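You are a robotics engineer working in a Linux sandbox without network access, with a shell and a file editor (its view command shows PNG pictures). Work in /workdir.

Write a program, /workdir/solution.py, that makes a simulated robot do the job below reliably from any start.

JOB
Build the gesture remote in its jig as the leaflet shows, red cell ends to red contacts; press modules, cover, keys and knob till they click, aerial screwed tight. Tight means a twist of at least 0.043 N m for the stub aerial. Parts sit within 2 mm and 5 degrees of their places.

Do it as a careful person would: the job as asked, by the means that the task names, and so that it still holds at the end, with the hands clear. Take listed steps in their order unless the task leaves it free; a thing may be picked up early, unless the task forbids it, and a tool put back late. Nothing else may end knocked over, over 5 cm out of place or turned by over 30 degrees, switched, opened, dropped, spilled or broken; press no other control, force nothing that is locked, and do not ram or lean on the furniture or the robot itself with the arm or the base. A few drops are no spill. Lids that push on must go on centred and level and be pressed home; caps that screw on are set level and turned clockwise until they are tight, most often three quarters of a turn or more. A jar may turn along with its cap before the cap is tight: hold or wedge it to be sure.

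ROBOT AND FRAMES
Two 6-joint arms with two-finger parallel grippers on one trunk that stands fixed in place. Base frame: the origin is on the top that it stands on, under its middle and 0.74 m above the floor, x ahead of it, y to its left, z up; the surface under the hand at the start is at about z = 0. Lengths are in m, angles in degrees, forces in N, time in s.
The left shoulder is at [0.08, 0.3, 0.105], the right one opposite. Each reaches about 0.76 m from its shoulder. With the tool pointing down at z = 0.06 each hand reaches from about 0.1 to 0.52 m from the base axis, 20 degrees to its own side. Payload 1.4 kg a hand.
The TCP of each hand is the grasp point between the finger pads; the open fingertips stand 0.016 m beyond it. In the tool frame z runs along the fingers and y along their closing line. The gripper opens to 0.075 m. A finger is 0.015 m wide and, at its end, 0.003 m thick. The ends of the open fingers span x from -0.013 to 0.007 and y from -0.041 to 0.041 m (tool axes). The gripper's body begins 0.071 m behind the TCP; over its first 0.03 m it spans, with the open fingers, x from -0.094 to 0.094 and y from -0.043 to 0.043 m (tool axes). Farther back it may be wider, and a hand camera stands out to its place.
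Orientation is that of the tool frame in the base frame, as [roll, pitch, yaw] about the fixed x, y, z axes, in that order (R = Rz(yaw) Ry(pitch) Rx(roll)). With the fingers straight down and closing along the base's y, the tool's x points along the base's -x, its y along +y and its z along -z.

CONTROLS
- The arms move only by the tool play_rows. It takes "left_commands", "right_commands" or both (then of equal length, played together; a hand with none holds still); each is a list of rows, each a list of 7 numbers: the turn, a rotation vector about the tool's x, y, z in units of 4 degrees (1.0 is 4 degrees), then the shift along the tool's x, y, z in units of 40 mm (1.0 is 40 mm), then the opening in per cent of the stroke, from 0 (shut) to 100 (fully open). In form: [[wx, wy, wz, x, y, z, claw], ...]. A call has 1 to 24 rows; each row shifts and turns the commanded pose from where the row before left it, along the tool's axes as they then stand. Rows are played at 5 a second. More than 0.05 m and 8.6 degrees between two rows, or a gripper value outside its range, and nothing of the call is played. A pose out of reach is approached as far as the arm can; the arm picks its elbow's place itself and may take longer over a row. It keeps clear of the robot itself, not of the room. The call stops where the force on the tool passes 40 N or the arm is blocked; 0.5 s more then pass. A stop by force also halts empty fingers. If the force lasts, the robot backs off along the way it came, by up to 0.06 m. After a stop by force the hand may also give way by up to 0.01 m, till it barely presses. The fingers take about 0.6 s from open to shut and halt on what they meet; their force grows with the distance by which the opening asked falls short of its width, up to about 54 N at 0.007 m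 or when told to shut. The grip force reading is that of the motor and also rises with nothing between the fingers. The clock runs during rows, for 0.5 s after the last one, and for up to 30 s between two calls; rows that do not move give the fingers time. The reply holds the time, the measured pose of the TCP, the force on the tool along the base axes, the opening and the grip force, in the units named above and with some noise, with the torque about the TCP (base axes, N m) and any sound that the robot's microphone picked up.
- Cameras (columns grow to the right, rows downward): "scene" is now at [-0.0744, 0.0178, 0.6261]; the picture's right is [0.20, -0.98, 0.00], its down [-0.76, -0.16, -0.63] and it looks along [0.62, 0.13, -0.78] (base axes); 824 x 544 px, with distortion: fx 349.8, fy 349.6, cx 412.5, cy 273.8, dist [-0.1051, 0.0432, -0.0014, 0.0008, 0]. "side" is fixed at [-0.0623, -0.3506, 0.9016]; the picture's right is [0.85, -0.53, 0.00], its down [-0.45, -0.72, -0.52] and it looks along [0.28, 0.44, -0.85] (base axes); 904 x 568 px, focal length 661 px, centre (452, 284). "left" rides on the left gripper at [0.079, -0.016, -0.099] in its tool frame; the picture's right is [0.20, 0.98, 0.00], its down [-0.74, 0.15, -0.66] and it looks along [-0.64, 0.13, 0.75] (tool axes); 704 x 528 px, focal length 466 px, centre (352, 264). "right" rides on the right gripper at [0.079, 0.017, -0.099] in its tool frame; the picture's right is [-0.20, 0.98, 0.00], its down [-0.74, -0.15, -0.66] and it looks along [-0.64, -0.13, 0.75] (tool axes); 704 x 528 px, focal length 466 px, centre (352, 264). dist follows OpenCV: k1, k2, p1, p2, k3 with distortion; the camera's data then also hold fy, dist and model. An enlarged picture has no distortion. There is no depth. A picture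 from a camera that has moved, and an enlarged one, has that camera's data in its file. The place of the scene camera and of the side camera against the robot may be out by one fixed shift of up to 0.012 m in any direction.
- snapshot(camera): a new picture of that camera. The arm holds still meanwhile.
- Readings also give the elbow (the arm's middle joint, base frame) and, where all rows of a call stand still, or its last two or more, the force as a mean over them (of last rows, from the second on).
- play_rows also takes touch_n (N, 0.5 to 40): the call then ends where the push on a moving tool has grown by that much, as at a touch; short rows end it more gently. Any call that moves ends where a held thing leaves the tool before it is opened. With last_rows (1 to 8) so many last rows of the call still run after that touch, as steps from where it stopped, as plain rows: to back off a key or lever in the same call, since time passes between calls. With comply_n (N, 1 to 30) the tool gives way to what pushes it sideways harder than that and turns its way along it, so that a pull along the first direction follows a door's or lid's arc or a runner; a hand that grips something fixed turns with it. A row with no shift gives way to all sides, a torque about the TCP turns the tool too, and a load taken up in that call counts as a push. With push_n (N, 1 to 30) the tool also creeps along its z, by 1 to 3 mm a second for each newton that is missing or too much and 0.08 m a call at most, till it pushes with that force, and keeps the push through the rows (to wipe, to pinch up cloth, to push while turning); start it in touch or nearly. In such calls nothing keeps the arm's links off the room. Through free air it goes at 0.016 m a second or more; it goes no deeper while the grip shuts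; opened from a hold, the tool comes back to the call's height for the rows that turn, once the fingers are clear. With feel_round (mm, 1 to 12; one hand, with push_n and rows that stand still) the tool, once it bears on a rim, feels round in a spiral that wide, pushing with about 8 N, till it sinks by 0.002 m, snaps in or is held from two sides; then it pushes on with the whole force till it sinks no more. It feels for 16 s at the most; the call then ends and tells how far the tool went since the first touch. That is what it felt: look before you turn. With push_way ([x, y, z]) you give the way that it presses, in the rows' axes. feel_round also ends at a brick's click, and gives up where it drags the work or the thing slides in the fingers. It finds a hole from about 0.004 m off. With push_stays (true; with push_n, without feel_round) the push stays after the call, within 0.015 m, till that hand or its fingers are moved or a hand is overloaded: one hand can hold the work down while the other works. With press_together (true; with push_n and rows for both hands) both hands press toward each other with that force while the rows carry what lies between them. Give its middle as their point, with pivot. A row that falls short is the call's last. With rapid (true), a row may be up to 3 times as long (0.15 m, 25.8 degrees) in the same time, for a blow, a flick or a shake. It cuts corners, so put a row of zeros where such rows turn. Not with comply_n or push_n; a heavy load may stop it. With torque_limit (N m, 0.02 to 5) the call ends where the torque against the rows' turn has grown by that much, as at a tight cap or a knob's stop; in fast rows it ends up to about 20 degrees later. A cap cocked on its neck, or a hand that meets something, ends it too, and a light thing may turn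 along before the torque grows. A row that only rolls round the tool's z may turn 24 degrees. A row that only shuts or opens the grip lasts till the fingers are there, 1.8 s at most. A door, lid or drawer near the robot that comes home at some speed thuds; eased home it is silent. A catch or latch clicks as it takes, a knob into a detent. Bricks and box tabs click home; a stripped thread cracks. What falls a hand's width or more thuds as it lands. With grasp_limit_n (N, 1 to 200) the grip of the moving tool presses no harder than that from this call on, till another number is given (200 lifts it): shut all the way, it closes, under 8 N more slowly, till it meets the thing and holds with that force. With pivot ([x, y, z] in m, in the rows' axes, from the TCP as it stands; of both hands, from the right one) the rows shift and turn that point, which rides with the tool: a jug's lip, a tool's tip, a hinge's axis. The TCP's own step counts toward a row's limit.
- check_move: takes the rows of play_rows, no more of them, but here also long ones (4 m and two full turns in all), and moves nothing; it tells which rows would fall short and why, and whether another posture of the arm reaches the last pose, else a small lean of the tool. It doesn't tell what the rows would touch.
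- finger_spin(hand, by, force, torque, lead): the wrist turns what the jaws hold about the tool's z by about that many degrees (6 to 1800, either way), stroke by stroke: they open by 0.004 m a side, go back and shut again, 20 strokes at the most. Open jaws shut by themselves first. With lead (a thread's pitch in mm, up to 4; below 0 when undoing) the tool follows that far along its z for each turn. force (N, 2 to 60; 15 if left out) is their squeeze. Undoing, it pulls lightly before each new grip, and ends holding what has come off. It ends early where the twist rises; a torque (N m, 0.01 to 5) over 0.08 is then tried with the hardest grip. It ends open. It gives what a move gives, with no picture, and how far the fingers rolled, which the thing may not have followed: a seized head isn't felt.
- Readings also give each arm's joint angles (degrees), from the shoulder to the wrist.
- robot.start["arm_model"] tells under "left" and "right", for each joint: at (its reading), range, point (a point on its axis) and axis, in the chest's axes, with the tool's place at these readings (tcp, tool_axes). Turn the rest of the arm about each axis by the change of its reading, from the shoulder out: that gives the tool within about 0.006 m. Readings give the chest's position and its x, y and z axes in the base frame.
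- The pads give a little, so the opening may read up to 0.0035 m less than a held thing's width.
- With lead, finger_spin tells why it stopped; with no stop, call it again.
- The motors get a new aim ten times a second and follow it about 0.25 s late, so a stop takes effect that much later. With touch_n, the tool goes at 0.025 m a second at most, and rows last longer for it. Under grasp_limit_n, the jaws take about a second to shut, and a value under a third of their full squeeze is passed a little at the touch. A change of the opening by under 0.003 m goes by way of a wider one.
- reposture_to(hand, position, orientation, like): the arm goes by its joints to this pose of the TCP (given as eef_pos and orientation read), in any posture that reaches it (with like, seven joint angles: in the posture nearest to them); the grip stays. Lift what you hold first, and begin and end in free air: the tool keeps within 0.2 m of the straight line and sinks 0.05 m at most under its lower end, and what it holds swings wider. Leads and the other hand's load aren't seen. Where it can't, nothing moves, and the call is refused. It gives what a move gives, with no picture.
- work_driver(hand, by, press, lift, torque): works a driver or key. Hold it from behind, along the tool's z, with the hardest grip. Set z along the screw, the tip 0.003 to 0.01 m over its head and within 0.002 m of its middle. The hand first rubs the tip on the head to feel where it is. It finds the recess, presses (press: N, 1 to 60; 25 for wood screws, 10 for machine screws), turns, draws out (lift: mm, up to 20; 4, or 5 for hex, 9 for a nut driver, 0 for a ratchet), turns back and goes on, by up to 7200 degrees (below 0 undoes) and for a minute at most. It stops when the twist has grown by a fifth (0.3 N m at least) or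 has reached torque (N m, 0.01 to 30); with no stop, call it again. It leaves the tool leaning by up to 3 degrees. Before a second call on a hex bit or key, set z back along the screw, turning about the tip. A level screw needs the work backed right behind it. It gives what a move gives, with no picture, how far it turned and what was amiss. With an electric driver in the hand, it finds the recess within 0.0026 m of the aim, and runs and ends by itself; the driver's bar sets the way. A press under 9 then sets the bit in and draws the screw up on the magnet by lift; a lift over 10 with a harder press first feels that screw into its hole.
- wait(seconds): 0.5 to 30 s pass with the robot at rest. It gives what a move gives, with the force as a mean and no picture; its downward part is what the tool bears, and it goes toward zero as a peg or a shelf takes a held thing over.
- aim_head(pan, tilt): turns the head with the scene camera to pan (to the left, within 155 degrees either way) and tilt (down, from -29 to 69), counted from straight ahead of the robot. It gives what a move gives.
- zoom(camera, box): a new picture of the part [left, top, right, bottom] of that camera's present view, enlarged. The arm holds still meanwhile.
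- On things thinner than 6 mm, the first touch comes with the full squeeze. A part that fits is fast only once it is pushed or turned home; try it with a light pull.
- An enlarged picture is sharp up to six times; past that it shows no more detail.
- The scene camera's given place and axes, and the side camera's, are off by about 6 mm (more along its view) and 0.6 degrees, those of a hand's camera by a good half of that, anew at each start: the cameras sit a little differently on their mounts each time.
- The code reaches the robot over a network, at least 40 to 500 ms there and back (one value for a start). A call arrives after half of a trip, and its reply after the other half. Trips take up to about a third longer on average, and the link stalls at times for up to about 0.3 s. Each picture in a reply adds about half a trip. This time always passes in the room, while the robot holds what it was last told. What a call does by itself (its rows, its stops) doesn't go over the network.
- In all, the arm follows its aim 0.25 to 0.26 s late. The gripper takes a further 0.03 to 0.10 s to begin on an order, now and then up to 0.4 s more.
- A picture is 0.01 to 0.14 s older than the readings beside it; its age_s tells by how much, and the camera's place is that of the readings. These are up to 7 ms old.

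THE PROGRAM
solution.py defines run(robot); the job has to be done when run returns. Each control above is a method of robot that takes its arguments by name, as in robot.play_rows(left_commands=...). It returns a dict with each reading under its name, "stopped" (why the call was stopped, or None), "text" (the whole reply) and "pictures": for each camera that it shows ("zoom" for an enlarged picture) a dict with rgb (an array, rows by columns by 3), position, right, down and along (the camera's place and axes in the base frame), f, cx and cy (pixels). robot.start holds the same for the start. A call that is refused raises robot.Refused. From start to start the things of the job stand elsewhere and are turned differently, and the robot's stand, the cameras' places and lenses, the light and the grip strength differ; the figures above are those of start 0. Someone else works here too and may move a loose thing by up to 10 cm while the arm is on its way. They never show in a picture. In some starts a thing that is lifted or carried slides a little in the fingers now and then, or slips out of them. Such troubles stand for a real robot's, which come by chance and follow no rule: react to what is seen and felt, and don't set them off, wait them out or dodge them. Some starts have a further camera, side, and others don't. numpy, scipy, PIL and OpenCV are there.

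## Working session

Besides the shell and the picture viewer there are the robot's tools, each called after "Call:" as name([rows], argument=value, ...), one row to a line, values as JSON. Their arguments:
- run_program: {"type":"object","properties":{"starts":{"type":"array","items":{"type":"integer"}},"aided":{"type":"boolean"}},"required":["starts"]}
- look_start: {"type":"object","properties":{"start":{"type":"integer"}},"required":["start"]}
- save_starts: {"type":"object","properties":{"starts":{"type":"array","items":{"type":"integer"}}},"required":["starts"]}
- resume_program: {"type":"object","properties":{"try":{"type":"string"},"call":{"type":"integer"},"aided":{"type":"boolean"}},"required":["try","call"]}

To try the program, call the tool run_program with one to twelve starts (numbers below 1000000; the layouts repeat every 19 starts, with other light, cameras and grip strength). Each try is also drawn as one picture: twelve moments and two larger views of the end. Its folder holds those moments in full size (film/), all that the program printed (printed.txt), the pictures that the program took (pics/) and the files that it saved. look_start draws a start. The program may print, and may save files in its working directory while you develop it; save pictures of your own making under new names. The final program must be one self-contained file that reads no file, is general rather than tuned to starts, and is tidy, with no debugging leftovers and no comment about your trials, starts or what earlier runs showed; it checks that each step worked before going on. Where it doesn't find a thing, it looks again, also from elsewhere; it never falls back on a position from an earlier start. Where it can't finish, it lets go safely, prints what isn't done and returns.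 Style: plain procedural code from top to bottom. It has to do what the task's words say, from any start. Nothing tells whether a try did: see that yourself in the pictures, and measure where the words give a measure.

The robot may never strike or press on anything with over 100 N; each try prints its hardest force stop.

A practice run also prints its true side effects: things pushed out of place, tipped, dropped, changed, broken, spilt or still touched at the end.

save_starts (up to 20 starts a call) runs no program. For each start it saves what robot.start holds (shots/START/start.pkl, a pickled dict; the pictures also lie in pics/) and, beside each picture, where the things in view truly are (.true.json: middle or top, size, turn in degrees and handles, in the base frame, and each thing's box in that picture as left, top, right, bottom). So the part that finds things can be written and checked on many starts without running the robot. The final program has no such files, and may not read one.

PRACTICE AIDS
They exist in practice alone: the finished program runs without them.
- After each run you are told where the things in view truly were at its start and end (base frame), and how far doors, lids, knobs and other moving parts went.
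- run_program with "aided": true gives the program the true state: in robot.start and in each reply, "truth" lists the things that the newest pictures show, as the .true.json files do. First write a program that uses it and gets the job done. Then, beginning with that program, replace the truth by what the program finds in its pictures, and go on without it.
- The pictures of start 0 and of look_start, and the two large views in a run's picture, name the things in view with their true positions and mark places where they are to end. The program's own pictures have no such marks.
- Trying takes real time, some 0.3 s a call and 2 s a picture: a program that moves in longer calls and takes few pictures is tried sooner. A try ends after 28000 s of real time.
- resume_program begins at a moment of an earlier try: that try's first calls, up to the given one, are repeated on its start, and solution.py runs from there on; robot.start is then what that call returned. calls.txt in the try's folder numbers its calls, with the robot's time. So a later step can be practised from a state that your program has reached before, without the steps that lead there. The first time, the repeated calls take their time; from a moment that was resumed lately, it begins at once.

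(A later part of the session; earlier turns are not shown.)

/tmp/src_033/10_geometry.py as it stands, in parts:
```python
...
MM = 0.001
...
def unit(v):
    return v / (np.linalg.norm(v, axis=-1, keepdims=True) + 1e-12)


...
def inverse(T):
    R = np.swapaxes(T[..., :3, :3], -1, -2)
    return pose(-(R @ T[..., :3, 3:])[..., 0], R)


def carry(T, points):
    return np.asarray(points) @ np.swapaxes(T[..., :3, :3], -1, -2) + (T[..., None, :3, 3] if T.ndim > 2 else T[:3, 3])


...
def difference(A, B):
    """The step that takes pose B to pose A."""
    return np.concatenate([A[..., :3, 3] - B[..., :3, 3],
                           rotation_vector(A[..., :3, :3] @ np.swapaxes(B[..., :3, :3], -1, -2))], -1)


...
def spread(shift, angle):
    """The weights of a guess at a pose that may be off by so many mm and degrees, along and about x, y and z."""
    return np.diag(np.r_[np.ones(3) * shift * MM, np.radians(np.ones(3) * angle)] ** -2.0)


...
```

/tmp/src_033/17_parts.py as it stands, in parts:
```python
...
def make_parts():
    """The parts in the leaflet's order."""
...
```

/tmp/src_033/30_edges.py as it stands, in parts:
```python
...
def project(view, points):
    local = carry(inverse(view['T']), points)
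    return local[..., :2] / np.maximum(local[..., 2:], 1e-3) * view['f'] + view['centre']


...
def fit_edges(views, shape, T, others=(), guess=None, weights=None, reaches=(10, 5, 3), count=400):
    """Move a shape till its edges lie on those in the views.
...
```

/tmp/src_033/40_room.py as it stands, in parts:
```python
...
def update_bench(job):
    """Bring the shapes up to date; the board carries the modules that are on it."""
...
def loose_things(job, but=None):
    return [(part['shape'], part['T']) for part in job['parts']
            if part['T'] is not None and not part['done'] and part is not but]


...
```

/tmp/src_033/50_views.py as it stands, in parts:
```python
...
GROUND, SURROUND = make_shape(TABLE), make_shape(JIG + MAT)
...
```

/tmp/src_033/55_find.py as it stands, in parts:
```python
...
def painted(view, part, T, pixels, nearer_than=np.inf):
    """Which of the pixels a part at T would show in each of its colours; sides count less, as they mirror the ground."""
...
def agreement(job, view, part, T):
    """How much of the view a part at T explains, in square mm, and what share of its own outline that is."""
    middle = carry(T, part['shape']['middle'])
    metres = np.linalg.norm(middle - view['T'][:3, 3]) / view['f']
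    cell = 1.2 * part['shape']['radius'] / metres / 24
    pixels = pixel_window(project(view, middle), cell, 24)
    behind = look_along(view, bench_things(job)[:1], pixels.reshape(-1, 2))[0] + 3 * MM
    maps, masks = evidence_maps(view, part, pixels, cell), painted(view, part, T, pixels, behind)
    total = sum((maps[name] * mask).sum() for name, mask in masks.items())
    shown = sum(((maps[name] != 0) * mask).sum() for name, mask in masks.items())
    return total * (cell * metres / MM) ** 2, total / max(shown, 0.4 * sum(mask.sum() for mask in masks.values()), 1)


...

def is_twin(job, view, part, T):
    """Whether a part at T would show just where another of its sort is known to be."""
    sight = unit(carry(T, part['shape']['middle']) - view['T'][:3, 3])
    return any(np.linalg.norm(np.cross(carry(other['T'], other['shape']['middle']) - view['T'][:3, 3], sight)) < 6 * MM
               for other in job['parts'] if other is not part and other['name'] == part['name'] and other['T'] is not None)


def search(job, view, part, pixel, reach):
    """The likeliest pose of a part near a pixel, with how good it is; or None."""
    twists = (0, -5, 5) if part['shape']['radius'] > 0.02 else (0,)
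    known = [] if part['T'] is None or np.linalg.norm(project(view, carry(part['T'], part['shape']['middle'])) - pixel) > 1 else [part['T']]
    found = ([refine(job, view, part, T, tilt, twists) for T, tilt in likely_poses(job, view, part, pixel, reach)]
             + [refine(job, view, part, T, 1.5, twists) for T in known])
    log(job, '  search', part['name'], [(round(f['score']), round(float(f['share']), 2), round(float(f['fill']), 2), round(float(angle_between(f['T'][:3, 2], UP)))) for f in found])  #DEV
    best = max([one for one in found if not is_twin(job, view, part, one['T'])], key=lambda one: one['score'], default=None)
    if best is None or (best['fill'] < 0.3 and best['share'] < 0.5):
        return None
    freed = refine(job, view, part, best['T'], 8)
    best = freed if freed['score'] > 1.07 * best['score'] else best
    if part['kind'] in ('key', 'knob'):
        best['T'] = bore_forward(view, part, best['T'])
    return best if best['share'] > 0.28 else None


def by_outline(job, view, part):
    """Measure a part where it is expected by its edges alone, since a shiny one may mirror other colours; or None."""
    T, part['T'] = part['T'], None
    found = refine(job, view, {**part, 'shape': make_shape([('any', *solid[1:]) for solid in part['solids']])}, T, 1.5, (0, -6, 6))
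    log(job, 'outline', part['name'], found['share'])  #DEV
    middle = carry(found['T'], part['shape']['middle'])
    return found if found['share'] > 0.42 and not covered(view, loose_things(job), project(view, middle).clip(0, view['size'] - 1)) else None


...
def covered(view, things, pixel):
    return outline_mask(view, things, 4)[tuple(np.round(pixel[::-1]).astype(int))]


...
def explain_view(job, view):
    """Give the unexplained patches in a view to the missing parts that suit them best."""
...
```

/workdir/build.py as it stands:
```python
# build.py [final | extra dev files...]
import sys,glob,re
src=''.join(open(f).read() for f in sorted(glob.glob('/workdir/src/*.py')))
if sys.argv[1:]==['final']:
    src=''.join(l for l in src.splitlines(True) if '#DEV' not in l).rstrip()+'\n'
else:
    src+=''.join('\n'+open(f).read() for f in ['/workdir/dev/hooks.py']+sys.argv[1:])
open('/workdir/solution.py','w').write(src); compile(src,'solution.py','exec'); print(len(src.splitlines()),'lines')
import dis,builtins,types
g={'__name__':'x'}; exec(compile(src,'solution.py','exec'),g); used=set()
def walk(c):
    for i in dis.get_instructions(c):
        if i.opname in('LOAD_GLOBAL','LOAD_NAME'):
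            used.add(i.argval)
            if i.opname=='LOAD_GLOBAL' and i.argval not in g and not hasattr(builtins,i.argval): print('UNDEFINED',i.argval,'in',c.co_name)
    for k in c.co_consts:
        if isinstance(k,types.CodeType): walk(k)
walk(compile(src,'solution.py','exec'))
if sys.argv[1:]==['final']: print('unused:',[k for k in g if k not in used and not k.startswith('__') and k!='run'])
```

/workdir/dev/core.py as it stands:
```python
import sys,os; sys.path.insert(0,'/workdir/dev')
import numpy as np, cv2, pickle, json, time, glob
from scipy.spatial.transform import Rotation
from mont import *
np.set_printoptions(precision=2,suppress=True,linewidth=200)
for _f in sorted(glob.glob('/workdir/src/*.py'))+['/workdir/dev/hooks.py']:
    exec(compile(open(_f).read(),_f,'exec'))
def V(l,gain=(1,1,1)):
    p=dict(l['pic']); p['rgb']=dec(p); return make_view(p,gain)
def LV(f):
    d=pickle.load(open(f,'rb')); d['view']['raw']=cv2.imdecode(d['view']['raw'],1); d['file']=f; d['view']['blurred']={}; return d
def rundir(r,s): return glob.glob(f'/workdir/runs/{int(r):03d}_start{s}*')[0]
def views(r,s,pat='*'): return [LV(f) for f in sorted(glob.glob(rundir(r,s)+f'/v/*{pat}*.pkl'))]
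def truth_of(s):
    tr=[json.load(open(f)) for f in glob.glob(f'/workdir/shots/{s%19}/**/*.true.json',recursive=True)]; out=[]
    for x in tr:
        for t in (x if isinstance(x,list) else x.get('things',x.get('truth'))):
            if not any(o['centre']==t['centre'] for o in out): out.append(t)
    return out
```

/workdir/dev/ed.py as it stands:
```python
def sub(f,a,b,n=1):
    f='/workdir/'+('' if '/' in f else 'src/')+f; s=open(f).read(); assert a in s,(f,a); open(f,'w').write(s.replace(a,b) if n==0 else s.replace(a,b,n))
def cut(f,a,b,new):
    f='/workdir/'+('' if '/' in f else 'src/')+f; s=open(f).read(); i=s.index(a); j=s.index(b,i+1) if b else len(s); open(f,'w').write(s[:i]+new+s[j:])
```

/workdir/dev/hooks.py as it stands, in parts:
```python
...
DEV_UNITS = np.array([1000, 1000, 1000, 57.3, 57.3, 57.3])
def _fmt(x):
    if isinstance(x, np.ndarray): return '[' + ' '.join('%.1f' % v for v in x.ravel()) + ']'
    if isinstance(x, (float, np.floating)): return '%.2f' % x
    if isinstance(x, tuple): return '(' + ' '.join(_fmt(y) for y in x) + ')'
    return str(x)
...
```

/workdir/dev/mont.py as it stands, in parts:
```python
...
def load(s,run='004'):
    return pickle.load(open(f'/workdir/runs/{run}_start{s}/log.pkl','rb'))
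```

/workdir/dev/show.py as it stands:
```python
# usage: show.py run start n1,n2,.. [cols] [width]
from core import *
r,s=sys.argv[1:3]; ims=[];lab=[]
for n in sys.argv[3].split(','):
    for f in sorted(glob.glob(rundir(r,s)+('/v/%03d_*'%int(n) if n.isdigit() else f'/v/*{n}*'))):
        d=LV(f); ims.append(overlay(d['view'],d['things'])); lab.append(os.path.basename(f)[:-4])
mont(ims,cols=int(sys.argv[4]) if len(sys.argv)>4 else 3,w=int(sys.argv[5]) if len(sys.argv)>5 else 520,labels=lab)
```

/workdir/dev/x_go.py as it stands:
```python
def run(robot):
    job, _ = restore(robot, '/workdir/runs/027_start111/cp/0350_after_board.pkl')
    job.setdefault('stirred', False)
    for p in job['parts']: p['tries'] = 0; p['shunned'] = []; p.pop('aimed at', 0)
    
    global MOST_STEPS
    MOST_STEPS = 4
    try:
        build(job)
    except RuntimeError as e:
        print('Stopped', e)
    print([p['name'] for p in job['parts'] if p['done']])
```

```bash
cd /workdir && python dev/show.py 33 162 1,15,19,78,79,83,84,86,99 3 620; grep -n 'search cell' runs/033_start162/log.txt | awk '$2<100 || ($2>400 && $2<480)' | cut -c1-220
```

```text
19:   15    7   search cell [(27, 0.14, 0.19, 47)]
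30:   15    9   search cell [(29, 0.11, 0.19, 49)]
38:   15   11   search cell [(255, 0.41, 0.38, 0), (56, 0.19, 0.11, 0), (283, 0.46, 0.44, 26), (246, 0.43, 0.42, 37), (113, 0.22, 0.29, 11), (31, 0.05, 0.14, 26)]
47:   15   14   search cell [(186, 0.06, 0.43, 0), (178, 0.09, 0.36, 25), (313, 0.28, 0.41, 0), (372, 0.31, 0.45, 25), (275, 0.2, 0.42, 42), (130, 0.06, 0.31, 24)]
49:   15   15   search cell [(701, 0.71, 0.64, 0), (304, 0.49, 0.62, 16), (372, 0.57, 0.56, 11)]
55:   15   16   search cell [(560, 0.53, 0.62, 0), (310, 0.47, 0.54, 27), (381, 0.55, 0.57, 19)]
62:   36   17   search cell [(100, 0.08, 0.3, 0), (114, 0.07, 0.38, 23)]
66:   53   19   search cell [(105, 0.09, 0.21, 0), (88, 0.12, 0.14, 0), (73, 0.11, 0.12, 25), (148, 0.08, 0.33, 27), (62, 0.09, 0.12, 48)]
71:   67   20   search cell [(143, 0.12, 0.58, 49), (67, 0.08, 0.13, 0), (219, 0.17, 0.45, 25)]
74:   70   21   search cell [(34, 0.11, 0.18, 49), (37, 0.12, 0.17, 48), (23, 0.08, 0.13, 48), (26, 0.09, 0.15, 49)]
75:   70   22   search cell [(34, 0.11, 0.18, 49), (21, 0.1, 0.14, 46)]
76:   70   22   search cell [(32, 0.14, 0.09, 48), (36, 0.15, 0.1, 48)]
310:  414   65   search cell [(226, 0.06, 0.51, 0), (216, 0.13, 0.39, 25), (347, 0.31, 0.42, 0), (377, 0.31, 0.46, 26), (274, 0.19, 0.44, 46), (131, 0.05, 0.32, 24)]
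315:  419   67   search cell [(174, 0.07, 0.58, 0), (84, 0.07, 0.28, 26)]
317:  419   68   search cell [(285, 0.36, 0.78, 0), (463, 0.31, 0.77, 0), (561, 0.49, 0.74, 33), (281, 0.3, 0.67, 23)]
323:  432   71   search cell [(322, 0.22, 0.74, 41), (147, 0.24, 0.44, 49), (589, 0.51, 0.78, 14), (383, 0.36, 0.73, 7), (0, 0.0, 0.0, 0), (558, 0.47, 0.8, 1), (35, 0.13, 0.06, 34)]
346:  469   74   search cell [(185, 0.05, 0.43, 0), (175, 0.1, 0.34, 26), (333, 0.3, 0.41, 1), (375, 0.3, 0.46, 26), (294, 0.21, 0.44, 43), (148, 0.06, 0.35, 22)]
350:  474   75   search cell [(146, 0.07, 0.48, 0), (84, 0.08, 0.27, 24)]
352:  474   76   search cell [(320, 0.59, 0.78, 0), (508, 0.36, 0.76, 0), (570, 0.49, 0.72, 31), (279, 0.29, 0.68, 23)]
```

View /tmp/a.png

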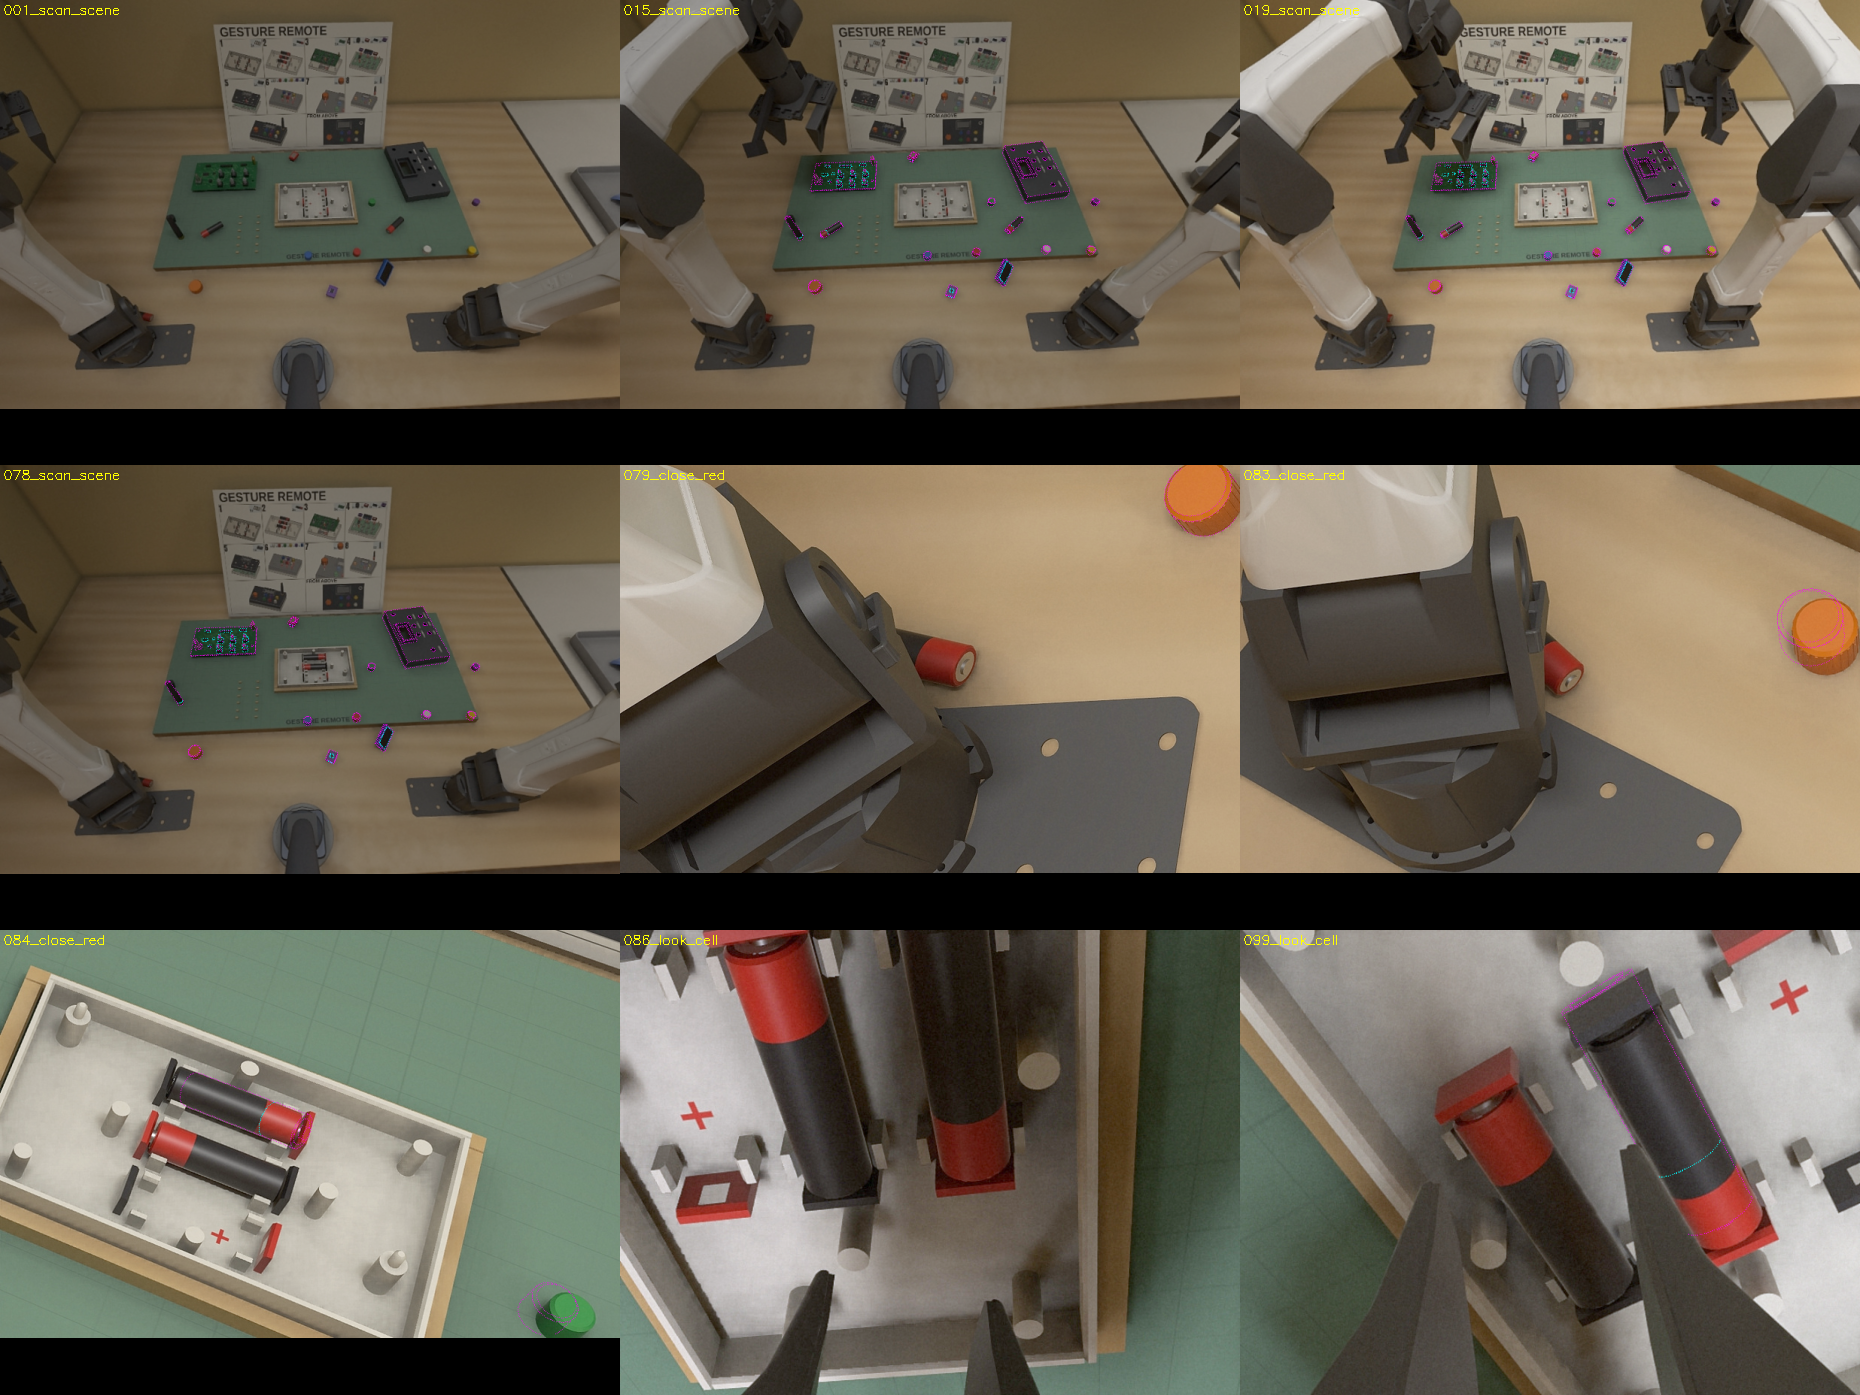

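```bash
cd /workdir && sed -n 110,207p src/50_views.py; cat src/75_fit.py
```

```text
def locate_hand(job, arm, view, mm=2.0, degrees=0.5, learn=False):
    """Correct where a hand is taken to be, by the bench in its view. Gives the share of the bench's edges that were met."""
    shape, bench, hand = job['bench shape'], job['bench'], hand_pose(arm)
    others = [(GROUND, bench)] + loose_things(job, arm['held']) + held_things(arm)
    prior = weights_from(spread(mm, degrees), hand[:3, 3] - bench[:3, 3])
    scale = view['f'] / job['eyes'][arm['side']]['picture']['f']
    reaches = [int(r * scale ** 0.7) for r in (14, 8, 4, 3)]
    fits = [fit_edges([view], shape, bench, others, bench, prior, reaches, 700)]
    for further in (0, -0.01, 0.01) if learn else ():
        for T, reach, twists in ((bench, 70, (-5, -2.5, 0, 2.5, 5)), (max(fits, key=lambda fit: fit[1])[0], 28, (-1.5, 0, 1.5))):
            T = coarse_align(view, shape, shifted(T, further * view['T'][:3, 2]), others, reach, twists)
            fits.append(fit_edges([view], shape, T, others, bench, prior, reaches, 500))
    T, share, weights = max(fits, key=lambda fit: fit[1])
    log(job, 'locate', arm['side'], share, difference(bench @ inverse(T) @ hand, hand) * DEV_UNITS)  #DEV
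    if share > 0.2:
        arm['fix'] = bench @ inverse(T) @ arm['fix']
        aim_view(job, view)
        if learn:
            seen = weights_from(weights - 0.99 * prior, bench[:3, 3] - hand[:3, 3])
            arm['sightings'].append((joints_for(arm, arm['read']), view['T'], loosened(seen, spread(0.5, 0.15))))
    return share


def locate_remote(job, arm, view):
    """Correct a hand's place by the remote alone, which has a little play in its jig."""
    bench = job['bench']
    others = [(SURROUND, bench), (GROUND, bench)] + loose_things(job, arm['held']) + held_things(arm)
    scale = view['f'] / job['eyes'][arm['side']]['picture']['f']
    T, share, _ = fit_edges([view], job['remote shape'], bench, others, bench, spread([0.7, 0.7, 0.3], [0.15, 0.15, 0.5]),
                            [int(r * scale ** 0.7) for r in (5, 3, 2)], 700)
    log(job, 'remote', share, difference(T, bench) * DEV_UNITS)  #DEV
    if share > 0.25:
        arm['fix'] = bench @ inverse(T) @ arm['fix']
        aim_view(job, view)


def locate_fingers(job, arm, views):
    """Learn how the camera sits on the hand, from the fingers in its views; the last of these is new."""
    camera, along = arm['camera'], arm['camera'][:3, 2]
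    shots = [({**view, 'T': camera, 'in front': []}, make_shape(finger_solids(view['opening']))) for view in views]
    axes = np.kron(np.eye(2), camera[:3, :3])
    prior = weights_from(axes @ spread([3, 3, 6], 0.3) @ axes.T, camera[:3, 3])

    def fit(shot, T, reaches):
        return fit_edges([shot[0]], shot[1], T, [], np.eye(4), prior, reaches)

    starts = [fit(shots[-1], coarse_align(*shots[-1], pose(depth * MM * along), [], 24), (8, 4, 3)) for depth in range(-12, 13, 3)]
    starts = [inverse(arm['mount'])] + [T for T, _, _ in sorted(starts, key=lambda start: -start[1])[:2]]
    fits = max(([fit(shot, T, (4, 3)) for shot in shots] for T in starts), key=lambda fits: sum(share for _, share, _ in fits))
    weights = [share ** 2 * loosened(weights, spread(0.3, 0.1)) for _, share, weights in fits]
    pull = sum(weight @ difference(T, np.eye(4)) for weight, (T, _, _) in zip(weights, fits))
    arm['mount'] = inverse(nudged(np.eye(4), np.linalg.solve(prior / 100 + sum(weights), pull)))
    log(job, 'fingers', arm['side'], np.array([100 * fit[1] for fit in fits]), carry(inverse(arm['mount']), [0, 0, 0.012]) / MM - [0, 0, 12])  #DEV
    aim_view(job, views[-1])


def viewpoint(job, arm, target, swivel=0, pitch=0, lean=0, distance=0.08):
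    """A pose from which the hand's camera sees a point, as near as can be to the one wished for."""
    wish = np.array([swivel, pitch, lean, distance])
    trials = np.stack(np.meshgrid(swivel + np.arange(-60, 61, 20), np.arange(-20, 61, 10), [0, lean],
                                  np.arange(0.08, 0.36, 0.02)), -1).reshape(-1, 4)
    T = tool_pose(target, heading(target - arm['foot']) + trials[:, 0], trials[:, 1], trials[:, 2])
    T = shifted(T, -trials[:, 3:] * (T[:, :3, :3] @ unit(np.array([-0.45, 0, 1]))) - 0.045 * T[:, :3, 0])
    chart = widened(height_map(fixed_things(job) + loose_things(job, arm['held']), target, 0.5, 0.005), 0.02)
    swept = carry(T, load_points(arm))
    clear = (swept[..., 2] > np.maximum(heights_at(chart, swept) + 0.015, 0.085)).all(1)
    q = joints_to_reach(arm, T)
    clear &= (joint_room(q) > 4) & (body_gap(arm, q) > 0.015)
    cost = np.where(clear, np.sum(((trials - wish) / [30, 15, 15, 0.05]) ** 2, 1), np.inf)
    if not np.isfinite(cost.min()):
        raise RuntimeError('no place to look from')
    return T[cost.argmin()]


def calibrate_arm(job, arm):
    """Look at the tray from several sides to learn the arm's errors."""
    take_turn(job, arm)
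    views = []
    for count, wish in enumerate([(0, 5, 0), (70, 0, 0), (20, 30, 18), (-20, 0, -18), (-70, 0, 0)]):
        set_opening(arm, (0.075, 0.02)[count % 2])
        travel(job, arm, viewpoint(job, arm, carry(job['bench'], 0.01 * UP), *wish))
        view = {**take_view(job, arm['side']), 'opening': arm['opening']}
        views.append(view)
        if not arm['sightings']:
            balance_colours(job, view)
        locate_fingers(job, arm, views)
        locate_hand(job, arm, view, *((6, 1.5) if arm['sightings'] else (12, 4)), learn=True)
        log_view(job, 'calibrate', view, bench_things(job)[:1] + view['in front'])  #DEV
        if arm['sightings']:
            calibrate(arm)
        arm['fix'] = np.eye(4)
    log(job, 'errors', arm['errors'] / ERROR_SIZES)  #DEV
    if len(arm['sightings']) < 2:
        raise RuntimeError('the %s hand could not see the tray' % arm['side'])


# ---------------------------------------------------------------- fitting parts, and checking them

AIM_OFFSETS = np.array([(0, 0, 0), (0, 0, 0), (0.9, 0, 0), (-0.9, 0, 0), (0, 0.9, 0), (0, -0.9, 0)]) * MM
CAUGHT_ABOVE = {'cell': 5.0, 'board': 3.0, 'cover': 8.0, 'module': 4.6, 'key': 3.8, 'knob': 4.6, 'aerial': 5.5}
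SEATED_WITHIN = {'cell': 3.0, 'board': 2.2, 'cover': 5.0, 'module': 4.0, 'key': 4.0, 'knob': 4.0, 'aerial': 8.0}
COVER_PRESSES = [(7, -18), (-38, -8), (37, -18)]
CELL_LEAD = 1.5 * MM
SCREW_GRIP, SCREW_PITCH, TIGHT_TWIST = 25, MM, 0.085


def fine_turns(part):
    """The turns that leave a part the same; those of a round one in half degrees."""
    turns = part['turns']
    return turns if len(turns) < 12 else pose(R=rotation(np.arange(720)[:, None] * rotation_vector(turns[1, :3, :3]) / 30))


def tool_for(arm, goal, like):
    """The tool pose that puts the held part at the goal, turned so that the tool stands most as in like."""
    tools = goal @ fine_turns(arm['held']) @ inverse(arm['in hand'])
    return tools[apart(tools, like)[1].argmin()]


def look_at_remote(job, arm):
    view = take_view(job, arm['side'])
    set_exposure(job, view)
    locate_hand(job, arm, view)
    locate_remote(job, arm, view)
    log_view(job, 'aim', view, [(job['remote shape'], job['bench'])])  #DEV
    return view


def aim_part(job, arm, like, mm):
    """The tool's pose to come down on with the held part, by the hand's own view of both the part and the remote."""
    part = arm['held']
    look_at_remote(job, arm)
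    look_in_hand(job, arm, mm)
    T = tool_for(arm, shifted(release_pose(job, part), CELL_LEAD * (part['kind'] == 'cell') * goal_of(job, part)[:3, 0]), like)
    mm, degrees = apart(T, like)
    log(job, 'aimed', mm, degrees)  #DEV
    crowded = (mm > 6 or degrees > 10) and np.isinf(
        crowding(surroundings(job, T[:3, 3], part), shifted(T, 2 * MM * UP)[None], np.array([arm['held width']]), MM)[0])
    if crowded or joint_room(joints_to_reach(arm, T)) < 0:
        raise RuntimeError('the %s lies awkwardly in the fingers' % part['name'])
    return T


def push(job, arm, force, **options):
    down = hand_pose(arm)[:3, :3].T @ -UP
    play(job, arm, [], 8, push_n=force, push_way=[float(x) for x in down], **options)


def draw_cell_in(job, arm, T):
    """Dip the cell's flat end in with room to spare, then draw it up to its contact, so that the nub clears the other."""
    redward = goal_of(job, arm['held'])[:3, 0]
    if not sink(job, arm, T, (10.5, 8, 6)):
        return False
    log(job, 'dipped', miss(arm, T), 'F', arm['borne'])  #DEV
    glide(job, arm, shifted(T, (6.5 * UP - 6.5 * redward) * MM), stride=0.003)
    log(job, 'drawn', miss(arm, T))  #DEV
    glide(job, arm, shifted(T, (UP - 5.5 * redward) * MM), stride=0.003)
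    return True


def lower_on(job, arm, T, entry, square):
    """Bring the held part exactly over its pins or stem, and straight down on them; where the arm jerks aside, begin again."""
    for again in range(3):
        if again:
            lift(job, arm, (entry + 10 - miss(arm, T)[2]) * MM)
        if not sink(job, arm, T, entry + np.array([6.5] * (again > 0) + [4, 2.7, 1.6]), square):
            return False
        for rise in (0.9, 0.2):
            if np.linalg.norm(miss(arm, T)[:2]) > 0.5:
                sink(job, arm, T, [entry + rise], square)
        log(job, 'over', arm['held']['name'], miss(arm, T))  #DEV
        if np.linalg.norm(miss(arm, T)[:2]) < 1.7 or miss(arm, T)[2] < entry - 2:
            break
    glide(job, arm, shifted(hand_pose(arm), -(miss(arm, T)[2] + 0.5) * MM * UP), 3, 0.003)
    return True


def push_home(job, arm, T):
    """Push the held part down. True if it has clicked, or lies so low in its place that it may be let go."""
    part = arm['held']
    kind = part['kind']
    if kind in ('board', 'aerial') and miss(arm, T)[2] > CAUGHT_ABOVE[kind]:
        push(job, arm, 8, feel_round=3)
        log(job, 'felt', part['name'], miss(arm, T), part['fast'])  #DEV
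    if miss(arm, T)[2] > CAUGHT_ABOVE[kind]:
        return part['fast']
    for force in (7, 11, 16) if kind in CLICKING else [4] * (kind != 'cell'):
        if not part['fast'] and (force < 16 or kind == 'cover' or miss(arm, T)[2] < 1.2):
            push(job, arm, force)
            log(job, 'pushed', force, miss(arm, T), part['fast'])  #DEV
    return part['fast'] or kind not in ('module', 'key', 'knob')


def enter(job, arm, like):
    """Lower the held part into its place and push it home; where it catches on the rim, draw back and aim anew."""
    part = arm['held']
    kind, entry = part['kind'], (part['entry'] - CELL_DROP * (part['kind'] == 'cell')) / MM
    square, clear = 0.2 if part['shape']['radius'] > 0.05 else 0.5, 38 if kind == 'cover' else entry + 12
    travel(job, arm, above(arm, like, (clear + 5) * MM))
    checkpoint(job, 'over ' + part['name'], like)  #DEV
    for offset in AIM_OFFSETS:
        T = aim_part(job, arm, like, 2.0)
        settle(job, arm, above(arm, T, (clear + 3) * MM), 1.5, 2)
        free = sink(job, arm, T, (clear, clear - 3, 24, 17, entry + 6), square)
        if free:
            T = aim_part(job, arm, like, 0.8)
            if np.linalg.norm(miss(arm, T)[:2]) > 4:
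                lift(job, arm, (clear - entry) * MM)
                continue
            T = shifted(T, turn(UP, heading(T[:3, 0])) @ offset)
            free = draw_cell_in(job, arm, T) if kind == 'cell' else lower_on(job, arm, T, entry, square)
        if not free and miss(arm, T)[2] > entry + 6:
            lift(job, arm, 0.03)
            raise RuntimeError('something is in the way of the %s' % part['name'])
        log(job, 'lowered', part['name'], miss(arm, T))  #DEV
        log_truth(job, part, arm)  #DEV
        if push_home(job, arm, T):
            return
        lift(job, arm, (clear + 3 - miss(arm, T)[2]) * MM)
    raise RuntimeError('the %s did not go in' % part['name'])


def fit_at_place(job, view, part):
    """Measure a part that should sit in its place. Gives how far it is off in the picture, in mm at its worst corner."""
    shape, goal = part['shape'], goal_of(job, part)
    others, size, fits = bench_things(job) + loose_things(job, part), view['f'] / 0.15 * MM, []
    for rise, dip in [(0, 0), (0.5, 0), (1, 0)] + [(0.3, 8), (0.47, 13), (0.47, -13)] * (part['kind'] == 'cell'):
        guess = nudged(goal, np.r_[rise * part['entry'] * UP, -np.radians(dip) * goal[:3, 1]])
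        T = coarse_align(view, shape, guess, others, int(3 * size)) if rise else guess
        weights = weights_from(spread([1.5, 1.5, 0.5 + rise], [3 + 5 * rise, 3 + 5 * rise, 3]), guess[:3, :3] @ shape['middle'])
        T, share, _ = fit_edges([view], shape, T, others, guess, weights, [max(2, int(r * size)) for r in (1.8, 1.0, 0.5, 0.4)])
        fits.append((share * (0.92 if rise else 1) + 0.5 * agreement(job, view, part, T)[1], share, T))
    _, share, T = max(fits, key=lambda fit: fit[0])
    part['T'], alike = T, T @ fine_turns(part)
    moved = carry(alike[apart(alike, goal)[1].argmin()], shape['corners']) - carry(goal, shape['corners'])
    off = np.linalg.norm(np.cross(moved, unit(goal[:3, 3] - view['T'][:3, 3])), axis=1).max() / MM
    log(job, 'placed', part['name'], np.array([100 * fit[0] for fit in fits]), share, difference(T, goal) * DEV_UNITS, 'off', off)  #DEV
    return off if share > 0.25 else np.inf


def look_at_place(job, arm, part):
    shape, part['T'] = part['shape'], goal_of(job, part)
    view = look_at_remote(job, arm)
    if shape['radius'] < 0.05:
        view = take_view(job, arm['side'], carry(part['T'], shape['middle']), 0.03 + 1.6 * shape['radius'])
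    off = fit_at_place(job, view, part)
    log_view(job, 'placed ' + part['name'], view, [(shape, part['T'])])  #DEV
    log_truth(job, part)  #DEV
    return off


def point_at(job, arm, part, spot):
    """Shut the fingers and bring them over a spot, given in mm in the frame of a part's place. Gives the tool's pose at it."""
    R = hand_pose(arm)[:3, :3]
    T = pose(carry(goal_of(job, part), np.array(spot) * MM) - R @ [1.5 * MM, 0, FINGERTIP], R)
    arm['claw'] = 0.0
    play(job, arm, [], 3)
    settle(job, arm, above(arm, T, 0.022), 1.5, 2)
    return T


def draw_back(job, arm):
    set_opening(arm, 0.004)
    lift(job, arm, 0.02)
    set_opening(arm, 0.04)
    lift(job, arm, 0.012)


def press(job, arm, part, spot):
    """Press on a part's top with the shut fingertips, till it clicks."""
    T = point_at(job, arm, part, [*spot, COVER_HEIGHT if part['kind'] == 'cover' else part['shape']['high'][2] / MM])
    sink(job, arm, T, (17, 13, 9, 5), 1.0)
    glide(job, arm, shifted(hand_pose(arm), -miss(arm, T)[2] * MM * UP), 1, 0.003)
    for force in (10, 15, 20, 24, 27)[:4 + (part['tries'] > 1)]:
        if not part['fast']:
            push(job, arm, force)
            log(job, 'pressed', force, miss(arm, T), part['fast'])  #DEV
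    draw_back(job, arm)


def tip_in(job, arm, part):
    """Nudge the raised end of a cell off its contact, so that it drops into the cradle."""
    end = np.sign(part['T'][2, 0])
    T = point_at(job, arm, part, (40 * end, 0, 11))
    if sink(job, arm, T, (16, 10, 5, 1.5, 0), 1.0):
        glide(job, arm, shifted(T, -14 * MM * end * goal_of(job, part)[:3, 0]), stride=0.003)
    log(job, 'tipped', miss(arm, T))  #DEV
    draw_back(job, arm)
    settle(job, arm, shifted(hand_pose(arm), -25 * MM * end * goal_of(job, part)[:3, 0]), 3, 1)


def swivel(job, arm, T, first, last):
    """Turn the hand clockwise about the stud, from and to so many degrees past the pose T. Gives the twist at the end."""
    stud = carry(job['bench'], np.r_[STUD, 0] * MM)
    angles = np.linspace(first, last, int(abs(last - first) / 7) + 2)[1:]
    poses = [nudged(T, -np.r_[SCREW_PITCH * angle / 360 * UP, np.radians(angle) * UP], stud) for angle in angles]
    play(job, arm, rows_through(arm, [command_for(arm, P) for P in poses]), 2)
    return arm['twist']


def gap_under(job, arm, part):
    """How far the aerial's foot stands above its seat, in mm."""
    look_at_remote(job, arm)
    goal = goal_of(job, part)
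    view = take_view(job, arm['side'], carry(goal, 0.012 * UP), 0.025)
    reaches = [max(2, int(reach * view['f'] / 0.15 * MM)) for reach in (2.5, 1.0, 0.5, 0.4)]
    T, share, _ = fit_edges([view], part['shape'], shifted(goal, 1.5 * MM * UP), bench_things(job), goal,
                            spread([0.5, 0.5, 3], 1), reaches)
    log(job, 'gap under', share, difference(T, goal) * DEV_UNITS)  #DEV
    log_view(job, 'foot', view, [(part['shape'], T)])  #DEV
    return difference(T, goal)[2] / MM


def screw_on(job, arm, part):
    """Turn the aerial stroke by stroke till it is down and tight, and let go of it.

    The grip is so light that it slips before the thread can strip. The twist counts beyond what the open hand reads.
    """
    part['T'], arm['held'], start, twists, idle = goal_of(job, part), None, hand_pose(arm), [0.0], []
    checkpoint(job, 'set aerial')  #DEV
    for _ in range(1600 // STROKE):
        arm['claw'] = 0.0
        play(job, arm, [], 3, grasp_limit_n=SCREW_GRIP)
        gripped, T = arm['opening'] > 0.6 * arm['held width'], hand_pose(arm)
        twists.append(np.mean([swivel(job, arm, T, first, first + STROKE / 3) for first in np.arange(3) * STROKE / 3]))
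        set_opening(arm, arm['held width'] + 0.012)
        play(job, arm, [], 2)
        swivel(job, arm, start, STROKE, -6)
        idle.append(swivel(job, arm, start, -6, 0))
        settle(job, arm, start, 0.8, 2)
        log(job, 'spin', np.degrees(joints_for(arm, arm['read'])), 'twist', twists[-1], 'idle', idle[-1], np.median(idle), gripped, miss(arm, start))  #DEV
        part['fast'] = min(twists[-2:]) - np.median(idle) > TIGHT_TWIST and gap_under(job, arm, part) < 1.5
        if part['fast'] or not gripped:
            break
    let_go(job, arm, 0.02, 0.075)


def check_part(job, arm, part):
    """Look whether a part sits in its place, pressing or nudging it home if it is nearly there; mark it as done if it does."""
    kind, off = part['kind'], look_at_place(job, arm, part)
    for spot in COVER_PRESSES if kind == 'cover' else [(0, 0)] if kind in CLICKING else []:
        if not part['fast'] and off < part['entry'] / MM + 3:
            press(job, arm, part, spot)
            off = look_at_place(job, arm, part)
    for _ in range(2 * (kind == 'cell')):
        if SEATED_WITHIN[kind] < off < 14 and abs(part['T'][2, 0]) > 0.08:
            tip_in(job, arm, part)
            off = look_at_place(job, arm, part)
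    part['done'] = off < SEATED_WITHIN[kind] and (part['fast'] or kind in ('cell', 'board'))
    log(job, 'DONE' if part['done'] else 'NOT YET', part['name'], 'fast', part['fast'], 'off', off)  #DEV
    update_bench(job)
    return off


def fit_part(job, arm, like):
    """Set the held part in its place, make it fast, let go and check it."""
    part = arm['held']
    enter(job, arm, like)
    if part['kind'] == 'aerial':
        screw_on(job, arm, part)
    else:
        part['T'], gap = goal_of(job, part), widest_gap(job, part, hand_pose(arm), arm['held width'], (5, 4, 3, 2.5, 2))
        log(job, 'release gap', gap / MM)  #DEV
        let_go(job, arm, gap)
    check_part(job, arm, part)


def look_over(job, part):
    """Give a part that lies about in its place another look and another press or turn. False if it must come out again."""
    mm, degrees = apart(part['T'] @ fine_turns(part), goal_of(job, part))
    if not np.any((mm < part['entry'] / MM + 2) & (degrees < 15)):
        return False
    costs, goals = fittings(job, part)
    a, g = np.unravel_index((costs + part['costs']).argmin(), costs.shape)
    arm, tool = job['arms'][a], goals[a, g] @ part['grips'][g]
    take_turn(job, arm)
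    set_opening(arm, part['widths'][g] + 0.014)
    travel(job, arm, above(arm, tool, 0.07 if part['kind'] == 'aerial' else 0.04))
    if check_part(job, arm, part) < SEATED_WITHIN['aerial'] and part['kind'] == 'aerial':
        arm['held width'] = part['widths'][g]
        sink(job, arm, tool, (55, 40, 25, 12, 5, 2), 0.8)
        screw_on(job, arm, part)
        check_part(job, arm, part)
        return True
    return part['done']
```

```bash
cd /workdir && python - <<'E'
import json
for t in json.load(open('runs/033_start143/end_truth.json')): print(t['name'], [round(x*1000) for x in t['centre']], t.get('yaw'))
E
cat dev/core.py dev/go.sh; cat dev/t36.py; ls dev | tr '\n' ' '
```

```text
import sys,os; sys.path.insert(0,'/workdir/dev')
import numpy as np, cv2, pickle, json, time, glob
from scipy.spatial.transform import Rotation
from mont import *
np.set_printoptions(precision=2,suppress=True,linewidth=200)
for _f in sorted(glob.glob('/workdir/src/*.py'))+['/workdir/dev/hooks.py']:
    exec(compile(open(_f).read(),_f,'exec'))
def V(l,gain=(1,1,1)):
    p=dict(l['pic']); p['rgb']=dec(p); return make_view(p,gain)
def LV(f):
    d=pickle.load(open(f,'rb')); d['view']['raw']=cv2.imdecode(d['view']['raw'],1); d['file']=f; d['view']['blurred']={}; return d
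def rundir(r,s): return glob.glob(f'/workdir/runs/{int(r):03d}_start{s}*')[0]
def views(r,s,pat='*'): return [LV(f) for f in sorted(glob.glob(rundir(r,s)+f'/v/*{pat}*.pkl'))]
def truth_of(s):
    tr=[json.load(open(f)) for f in glob.glob(f'/workdir/shots/{s%19}/**/*.true.json',recursive=True)]; out=[]
    for x in tr:
        for t in (x if isinstance(x,list) else x.get('things',x.get('truth'))):
            if not any(o['centre']==t['centre'] for o in out): out.append(t)
    return out
#!/bin/bash
# go.sh checkpoint steps [python line]
cat > /workdir/dev/x_go.py <<EOT
def run(robot):
    job, _ = restore(robot, '/workdir/$1')
    job.setdefault('stirred', False)
    for p in job['parts']: p['tries'] = 0; p['shunned'] = []; p.pop('aimed at', 0)
    $3
    global MOST_STEPS
    MOST_STEPS = $2
    try:
        build(job)
    except RuntimeError as e:
        print('Stopped', e)
    print([p['name'] for p in job['parts'] if p['done']])
EOT
cd /workdir; python build.py dev/x_go.py
from core import *
job=pickle.load(open('runs/032_start124/cp/0441_after_cell.pkl','rb'))[0]
p=[q for q in job['parts'] if not q['done']][0]; T0=p['T']; ims=[]
log=lambda *a: None
for n in (144,147,158,159,160):
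    d=LV(glob.glob(rundir(32,124)+'/v/%03d_*'%n)[0]); v=d['view']; p['T']=None; v['gain']=job['eyes'][v['camera']]['gain']; set_exposure(job,v); print(v['gain'])
    px=[q for q in unexplained_patches(job,v) if q['colour']=='red'][0]['pixel'] if n<150 else project(v,T0[:3,3])
    ps=likely_poses(job,v,p,px,0.022)
    print(n,[(np.round(T[:3,3]/MM), round(heading(T[:3,0])), round(float(angle_between(T[:3,2],UP)))) for T,_ in ps])
    fs=[refine(job,v,p,T,tilt,(0,-5,5)) for T,tilt in ps]
    print([(round(f['score']),round(float(f['share']),2),round(float(f['fill']),2)) for f in fs])
    fs=[refine(job,v,p,T,tilt,(0,-6,6,-12,12,-18,18)) for T,tilt in ps]
    print([(round(f['score']),round(float(f['share']),2),round(float(f['fill']),2)) for f in fs])
    ims.append(overlay(v,[(p["shape"],T) for T,_ in ps[:1]]+robot_feet(job)))
    sh=colour_shares(smooth_image(v),['black','red'])
    ims.append((np.stack([sh['red'],sh['wood'],sh['black']],-1)*255).astype(np.uint8))
mont(ims,cols=4,w=400)
P.pkl __pycache__ armdata.pkl ba.py body.pkl body2.pkl body3.pkl cams.pkl cells.py clicks.py core.py ed.py fing.pkl fing2.pkl fitpar.py go.sh hooks.py inhand.py kin.py models.py mont.py rect.py show.py t1.py t10.py t11.py t12.py t13.py t14.py t15.py t16.py t17.py t18.py t19.py t2.py t20.py t21.py t22.py t23.py t24.py t25.py t26.py t27.py t28.py t29.py t3.py t30.py t31.py t32.py t33.py t34.py t35.py t36.py t4.py t5.py t6.py t7.py t8.py t9.py x1.py x2.py x3.py x_aer.py x_awk.py x_body.py x_cell.py x_go.py x_rake.py x_spin.py 
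```

```bash
cd /workdir && cat dev/ed.py && python - <<'E'
import sys; sys.path.insert(0,'dev')
from ed import *
sub('src/55_find.py','''    return total * (cell * metres / MM) ** 2, total / max(shown, 0.4 * sum(mask.sum() for mask in masks.values()), 1)''',
'''    whole = sum(mask.sum() for mask in painted(view, part, T, pixels).values())
    return total * (cell * metres / MM) ** 2, total / max(shown, 0.4 * whole, 1)''')
cut('src/55_find.py','def is_twin(','def search(','''def is_twin(job, view, part, T):
    """Whether a cell at T would show about where and how another is known to lie."""
    sight = unit(T[:3, 3] - view['T'][:3, 3])
    return any(np.linalg.norm(np.cross(other['T'][:3, 3] - T[:3, 3], sight)) < (12 if other['done'] else 6) * MM
               and abs(np.cross(other['T'][:3, 0], T[:3, 0]) @ sight) < 0.5
               for other in job['parts'] if other is not part and other['name'] == part['name'] and other['T'] is not None)


''')
sub('src/55_find.py','''    middle = carry(found['T'], part['shape']['middle'])
    return found if found['share'] > 0.42 and not covered(view, loose_things(job), project(view, middle).clip(0, view['size'] - 1)) else None''',
'''    pixel = project(view, carry(found['T'], part['shape']['middle'])).clip(0, view['size'] - 1)
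    mistaken = covered(view, loose_things(job), pixel) or is_twin(job, view, part, found['T'])
    return found if found['share'] > 0.42 and not mistaken else None''')
E
cat > dev/t37.py <<'E'
from core import *
log=lambda *a: print(*[_fmt(x) for x in a[1:]])
def load(r,s,cp,n):
    job=pickle.load(open(glob.glob(rundir(r,s)+'/cp/%04d*'%cp)[0],'rb'))[0]
    for p, q in zip(job['parts'], make_parts()):
        p.update({k: v for k, v in q.items() if k not in ('T', 'done', 'tries', 'fast', 'shunned')})
    d=LV(glob.glob(rundir(r,s)+'/v/%03d_*'%n)[0])
    for p,(nm,T,done) in zip(job['parts'],d['parts']): p['T'],p['done']=T,done
    update_bench(job); return job,d['view']
if __name__=='__main__':
    job,v=load(33,143,403,115); job['parts'][7]['T']=None; explain_view(job,v)
    for r,s,cp,ns in [(33,162,148,(1,12,14,15,17,18,19,21,23,78,82,96)),(33,143,403,(96,98,100,102,104,106,108,110,112))]:
        for n in ns:
            job,v=load(r,s,cp,n); t=time.time()
            T,share,_=fit_edges([v],job['bench shape'],job['bench'],[(GROUND,job['bench'])],weights=spread(12,1.2),reaches=(8,5,3,2),count=900)
            P=carry(job['bench'],np.array([[0,0,0],[-.3,-.2,0],[.3,-.2,0]])); 
            print(s,n,round(share,2),difference(T,job['bench'])*DEV_UNITS,(project(v,carry(T@inverse(job['bench']),P))-project(v,P)).ravel(),round(time.time()-t,2))
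E
python dev/t37.py
```

```text
def sub(f,a,b,n=1):
    f='/workdir/'+('' if '/' in f else 'src/')+f; s=open(f).read(); assert a in s,(f,a); open(f,'w').write(s.replace(a,b) if n==0 else s.replace(a,b,n))
def cut(f,a,b,new):
    f='/workdir/'+('' if '/' in f else 'src/')+f; s=open(f).read(); i=s.index(a); j=s.index(b,i+1) if b else len(s); open(f,'w').write(s[:i]+new+s[j:])
162 1 0.64 [ 1.24 -0.07 -1.17 -0.   -0.72  0.01] [-0.02 -0.19  1.17  0.1  -1.24  0.11] 0.07
162 12 0.63 [ 0.37 -6.93 -1.11  0.19 -0.69  0.1 ] [3.98 1.8  4.02 2.65 4.   2.65] 0.07
162 14 0.64 [ 5.15  5.48 -0.51 -0.18 -0.73 -0.07] [-4.19 -0.52 -3.89 -1.2  -4.67  0.2 ] 0.07
162 15 0.64 [ 1.14 -0.06 -1.24  0.01 -0.59  0.02] [-0.02 -0.11  1.04  0.07 -1.14  0.1 ] 0.08
162 17 0.62 [ 0.3  -6.85 -1.07  0.2  -0.75  0.11] [3.93 1.8  3.96 2.72 3.83 2.67] 0.08
162 18 0.64 [ 4.86  5.44 -0.74 -0.12 -0.43 -0.03] [-4.07 -0.33 -4.27 -0.97 -4.51  0.05] 0.07
162 19 0.65 [ 1.29 -0.18 -1.23  0.02 -0.79  0.02] [ 0.04 -0.19  1.3   0.13 -1.29  0.16] 0.07
162 21 0.63 [ 0.1  -6.86 -1.19  0.18 -0.53  0.09] [3.88 1.93 3.86 2.62 4.21 2.84] 0.08
162 23 0.63 [ 5.28  5.41 -0.4  -0.17 -0.99 -0.08] [-4.2  -0.63 -3.48 -1.33 -4.75  0.43] 0.07
162 78 0.64 [ 1.62 -0.59 -1.    0.17 -1.15  0.08] [ 0.26 -0.43  1.79  0.14 -1.55  0.2 ] 0.1
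162 82 0.63 [ 0.59 -7.19 -0.76  0.31 -1.08  0.15] [4.24 1.66 4.26 2.9  3.46 2.51] 0.09
162 96 0.63 [ 0.61 -7.15 -0.78  0.28 -1.12  0.14] [4.21 1.64 4.27 2.91 3.39 2.51] 0.08
143 96 0.57 [ 1.24 -0.71 -0.92  0.29 -0.85  0.12] [ 0.37 -0.29  1.5   0.1  -1.23  0.19] 0.08
143 98 0.59 [ 1.71 -4.07 -1.22  0.33 -0.18  0.13] [2.53 0.55 2.84 0.67 2.12 0.15] 0.07
143 100 0.56 [ 1.33  2.68 -0.85  0.16 -0.25  0.07] [-1.71  0.46 -1.88  0.58 -2.04  0.77] 0.09
143 102 0.57 [ 0.95 -0.64 -1.07  0.25 -0.55  0.1 ] [ 0.33 -0.1   1.21  0.09 -0.9   0.14] 0.07
143 104 0.59 [ 1.69 -4.09 -1.2   0.33 -0.19  0.12] [2.54 0.56 2.84 0.69 2.12 0.19] 0.09
143 106 0.58 [ 1.05  2.69 -0.78  0.15 -0.13  0.08] [-1.67  0.56 -2.07  0.81 -1.89  0.71] 0.08
143 108 0.58 [ 1.71 -0.57 -0.74  0.28 -1.33  0.12] [ 0.27 -0.57  1.89  0.16 -1.84  0.22] 0.07
143 110 0.57 [ 2.37 -3.95 -0.11  0.55 -1.37  0.25] [ 2.78 -0.14  3.14  1.31 -0.06 -0.67] 0.08
143 112 0.58 [ 1.09  2.62 -0.91  0.16 -0.07  0.07] [-1.61  0.56 -2.1   0.71 -1.87  0.68] 0.08
```

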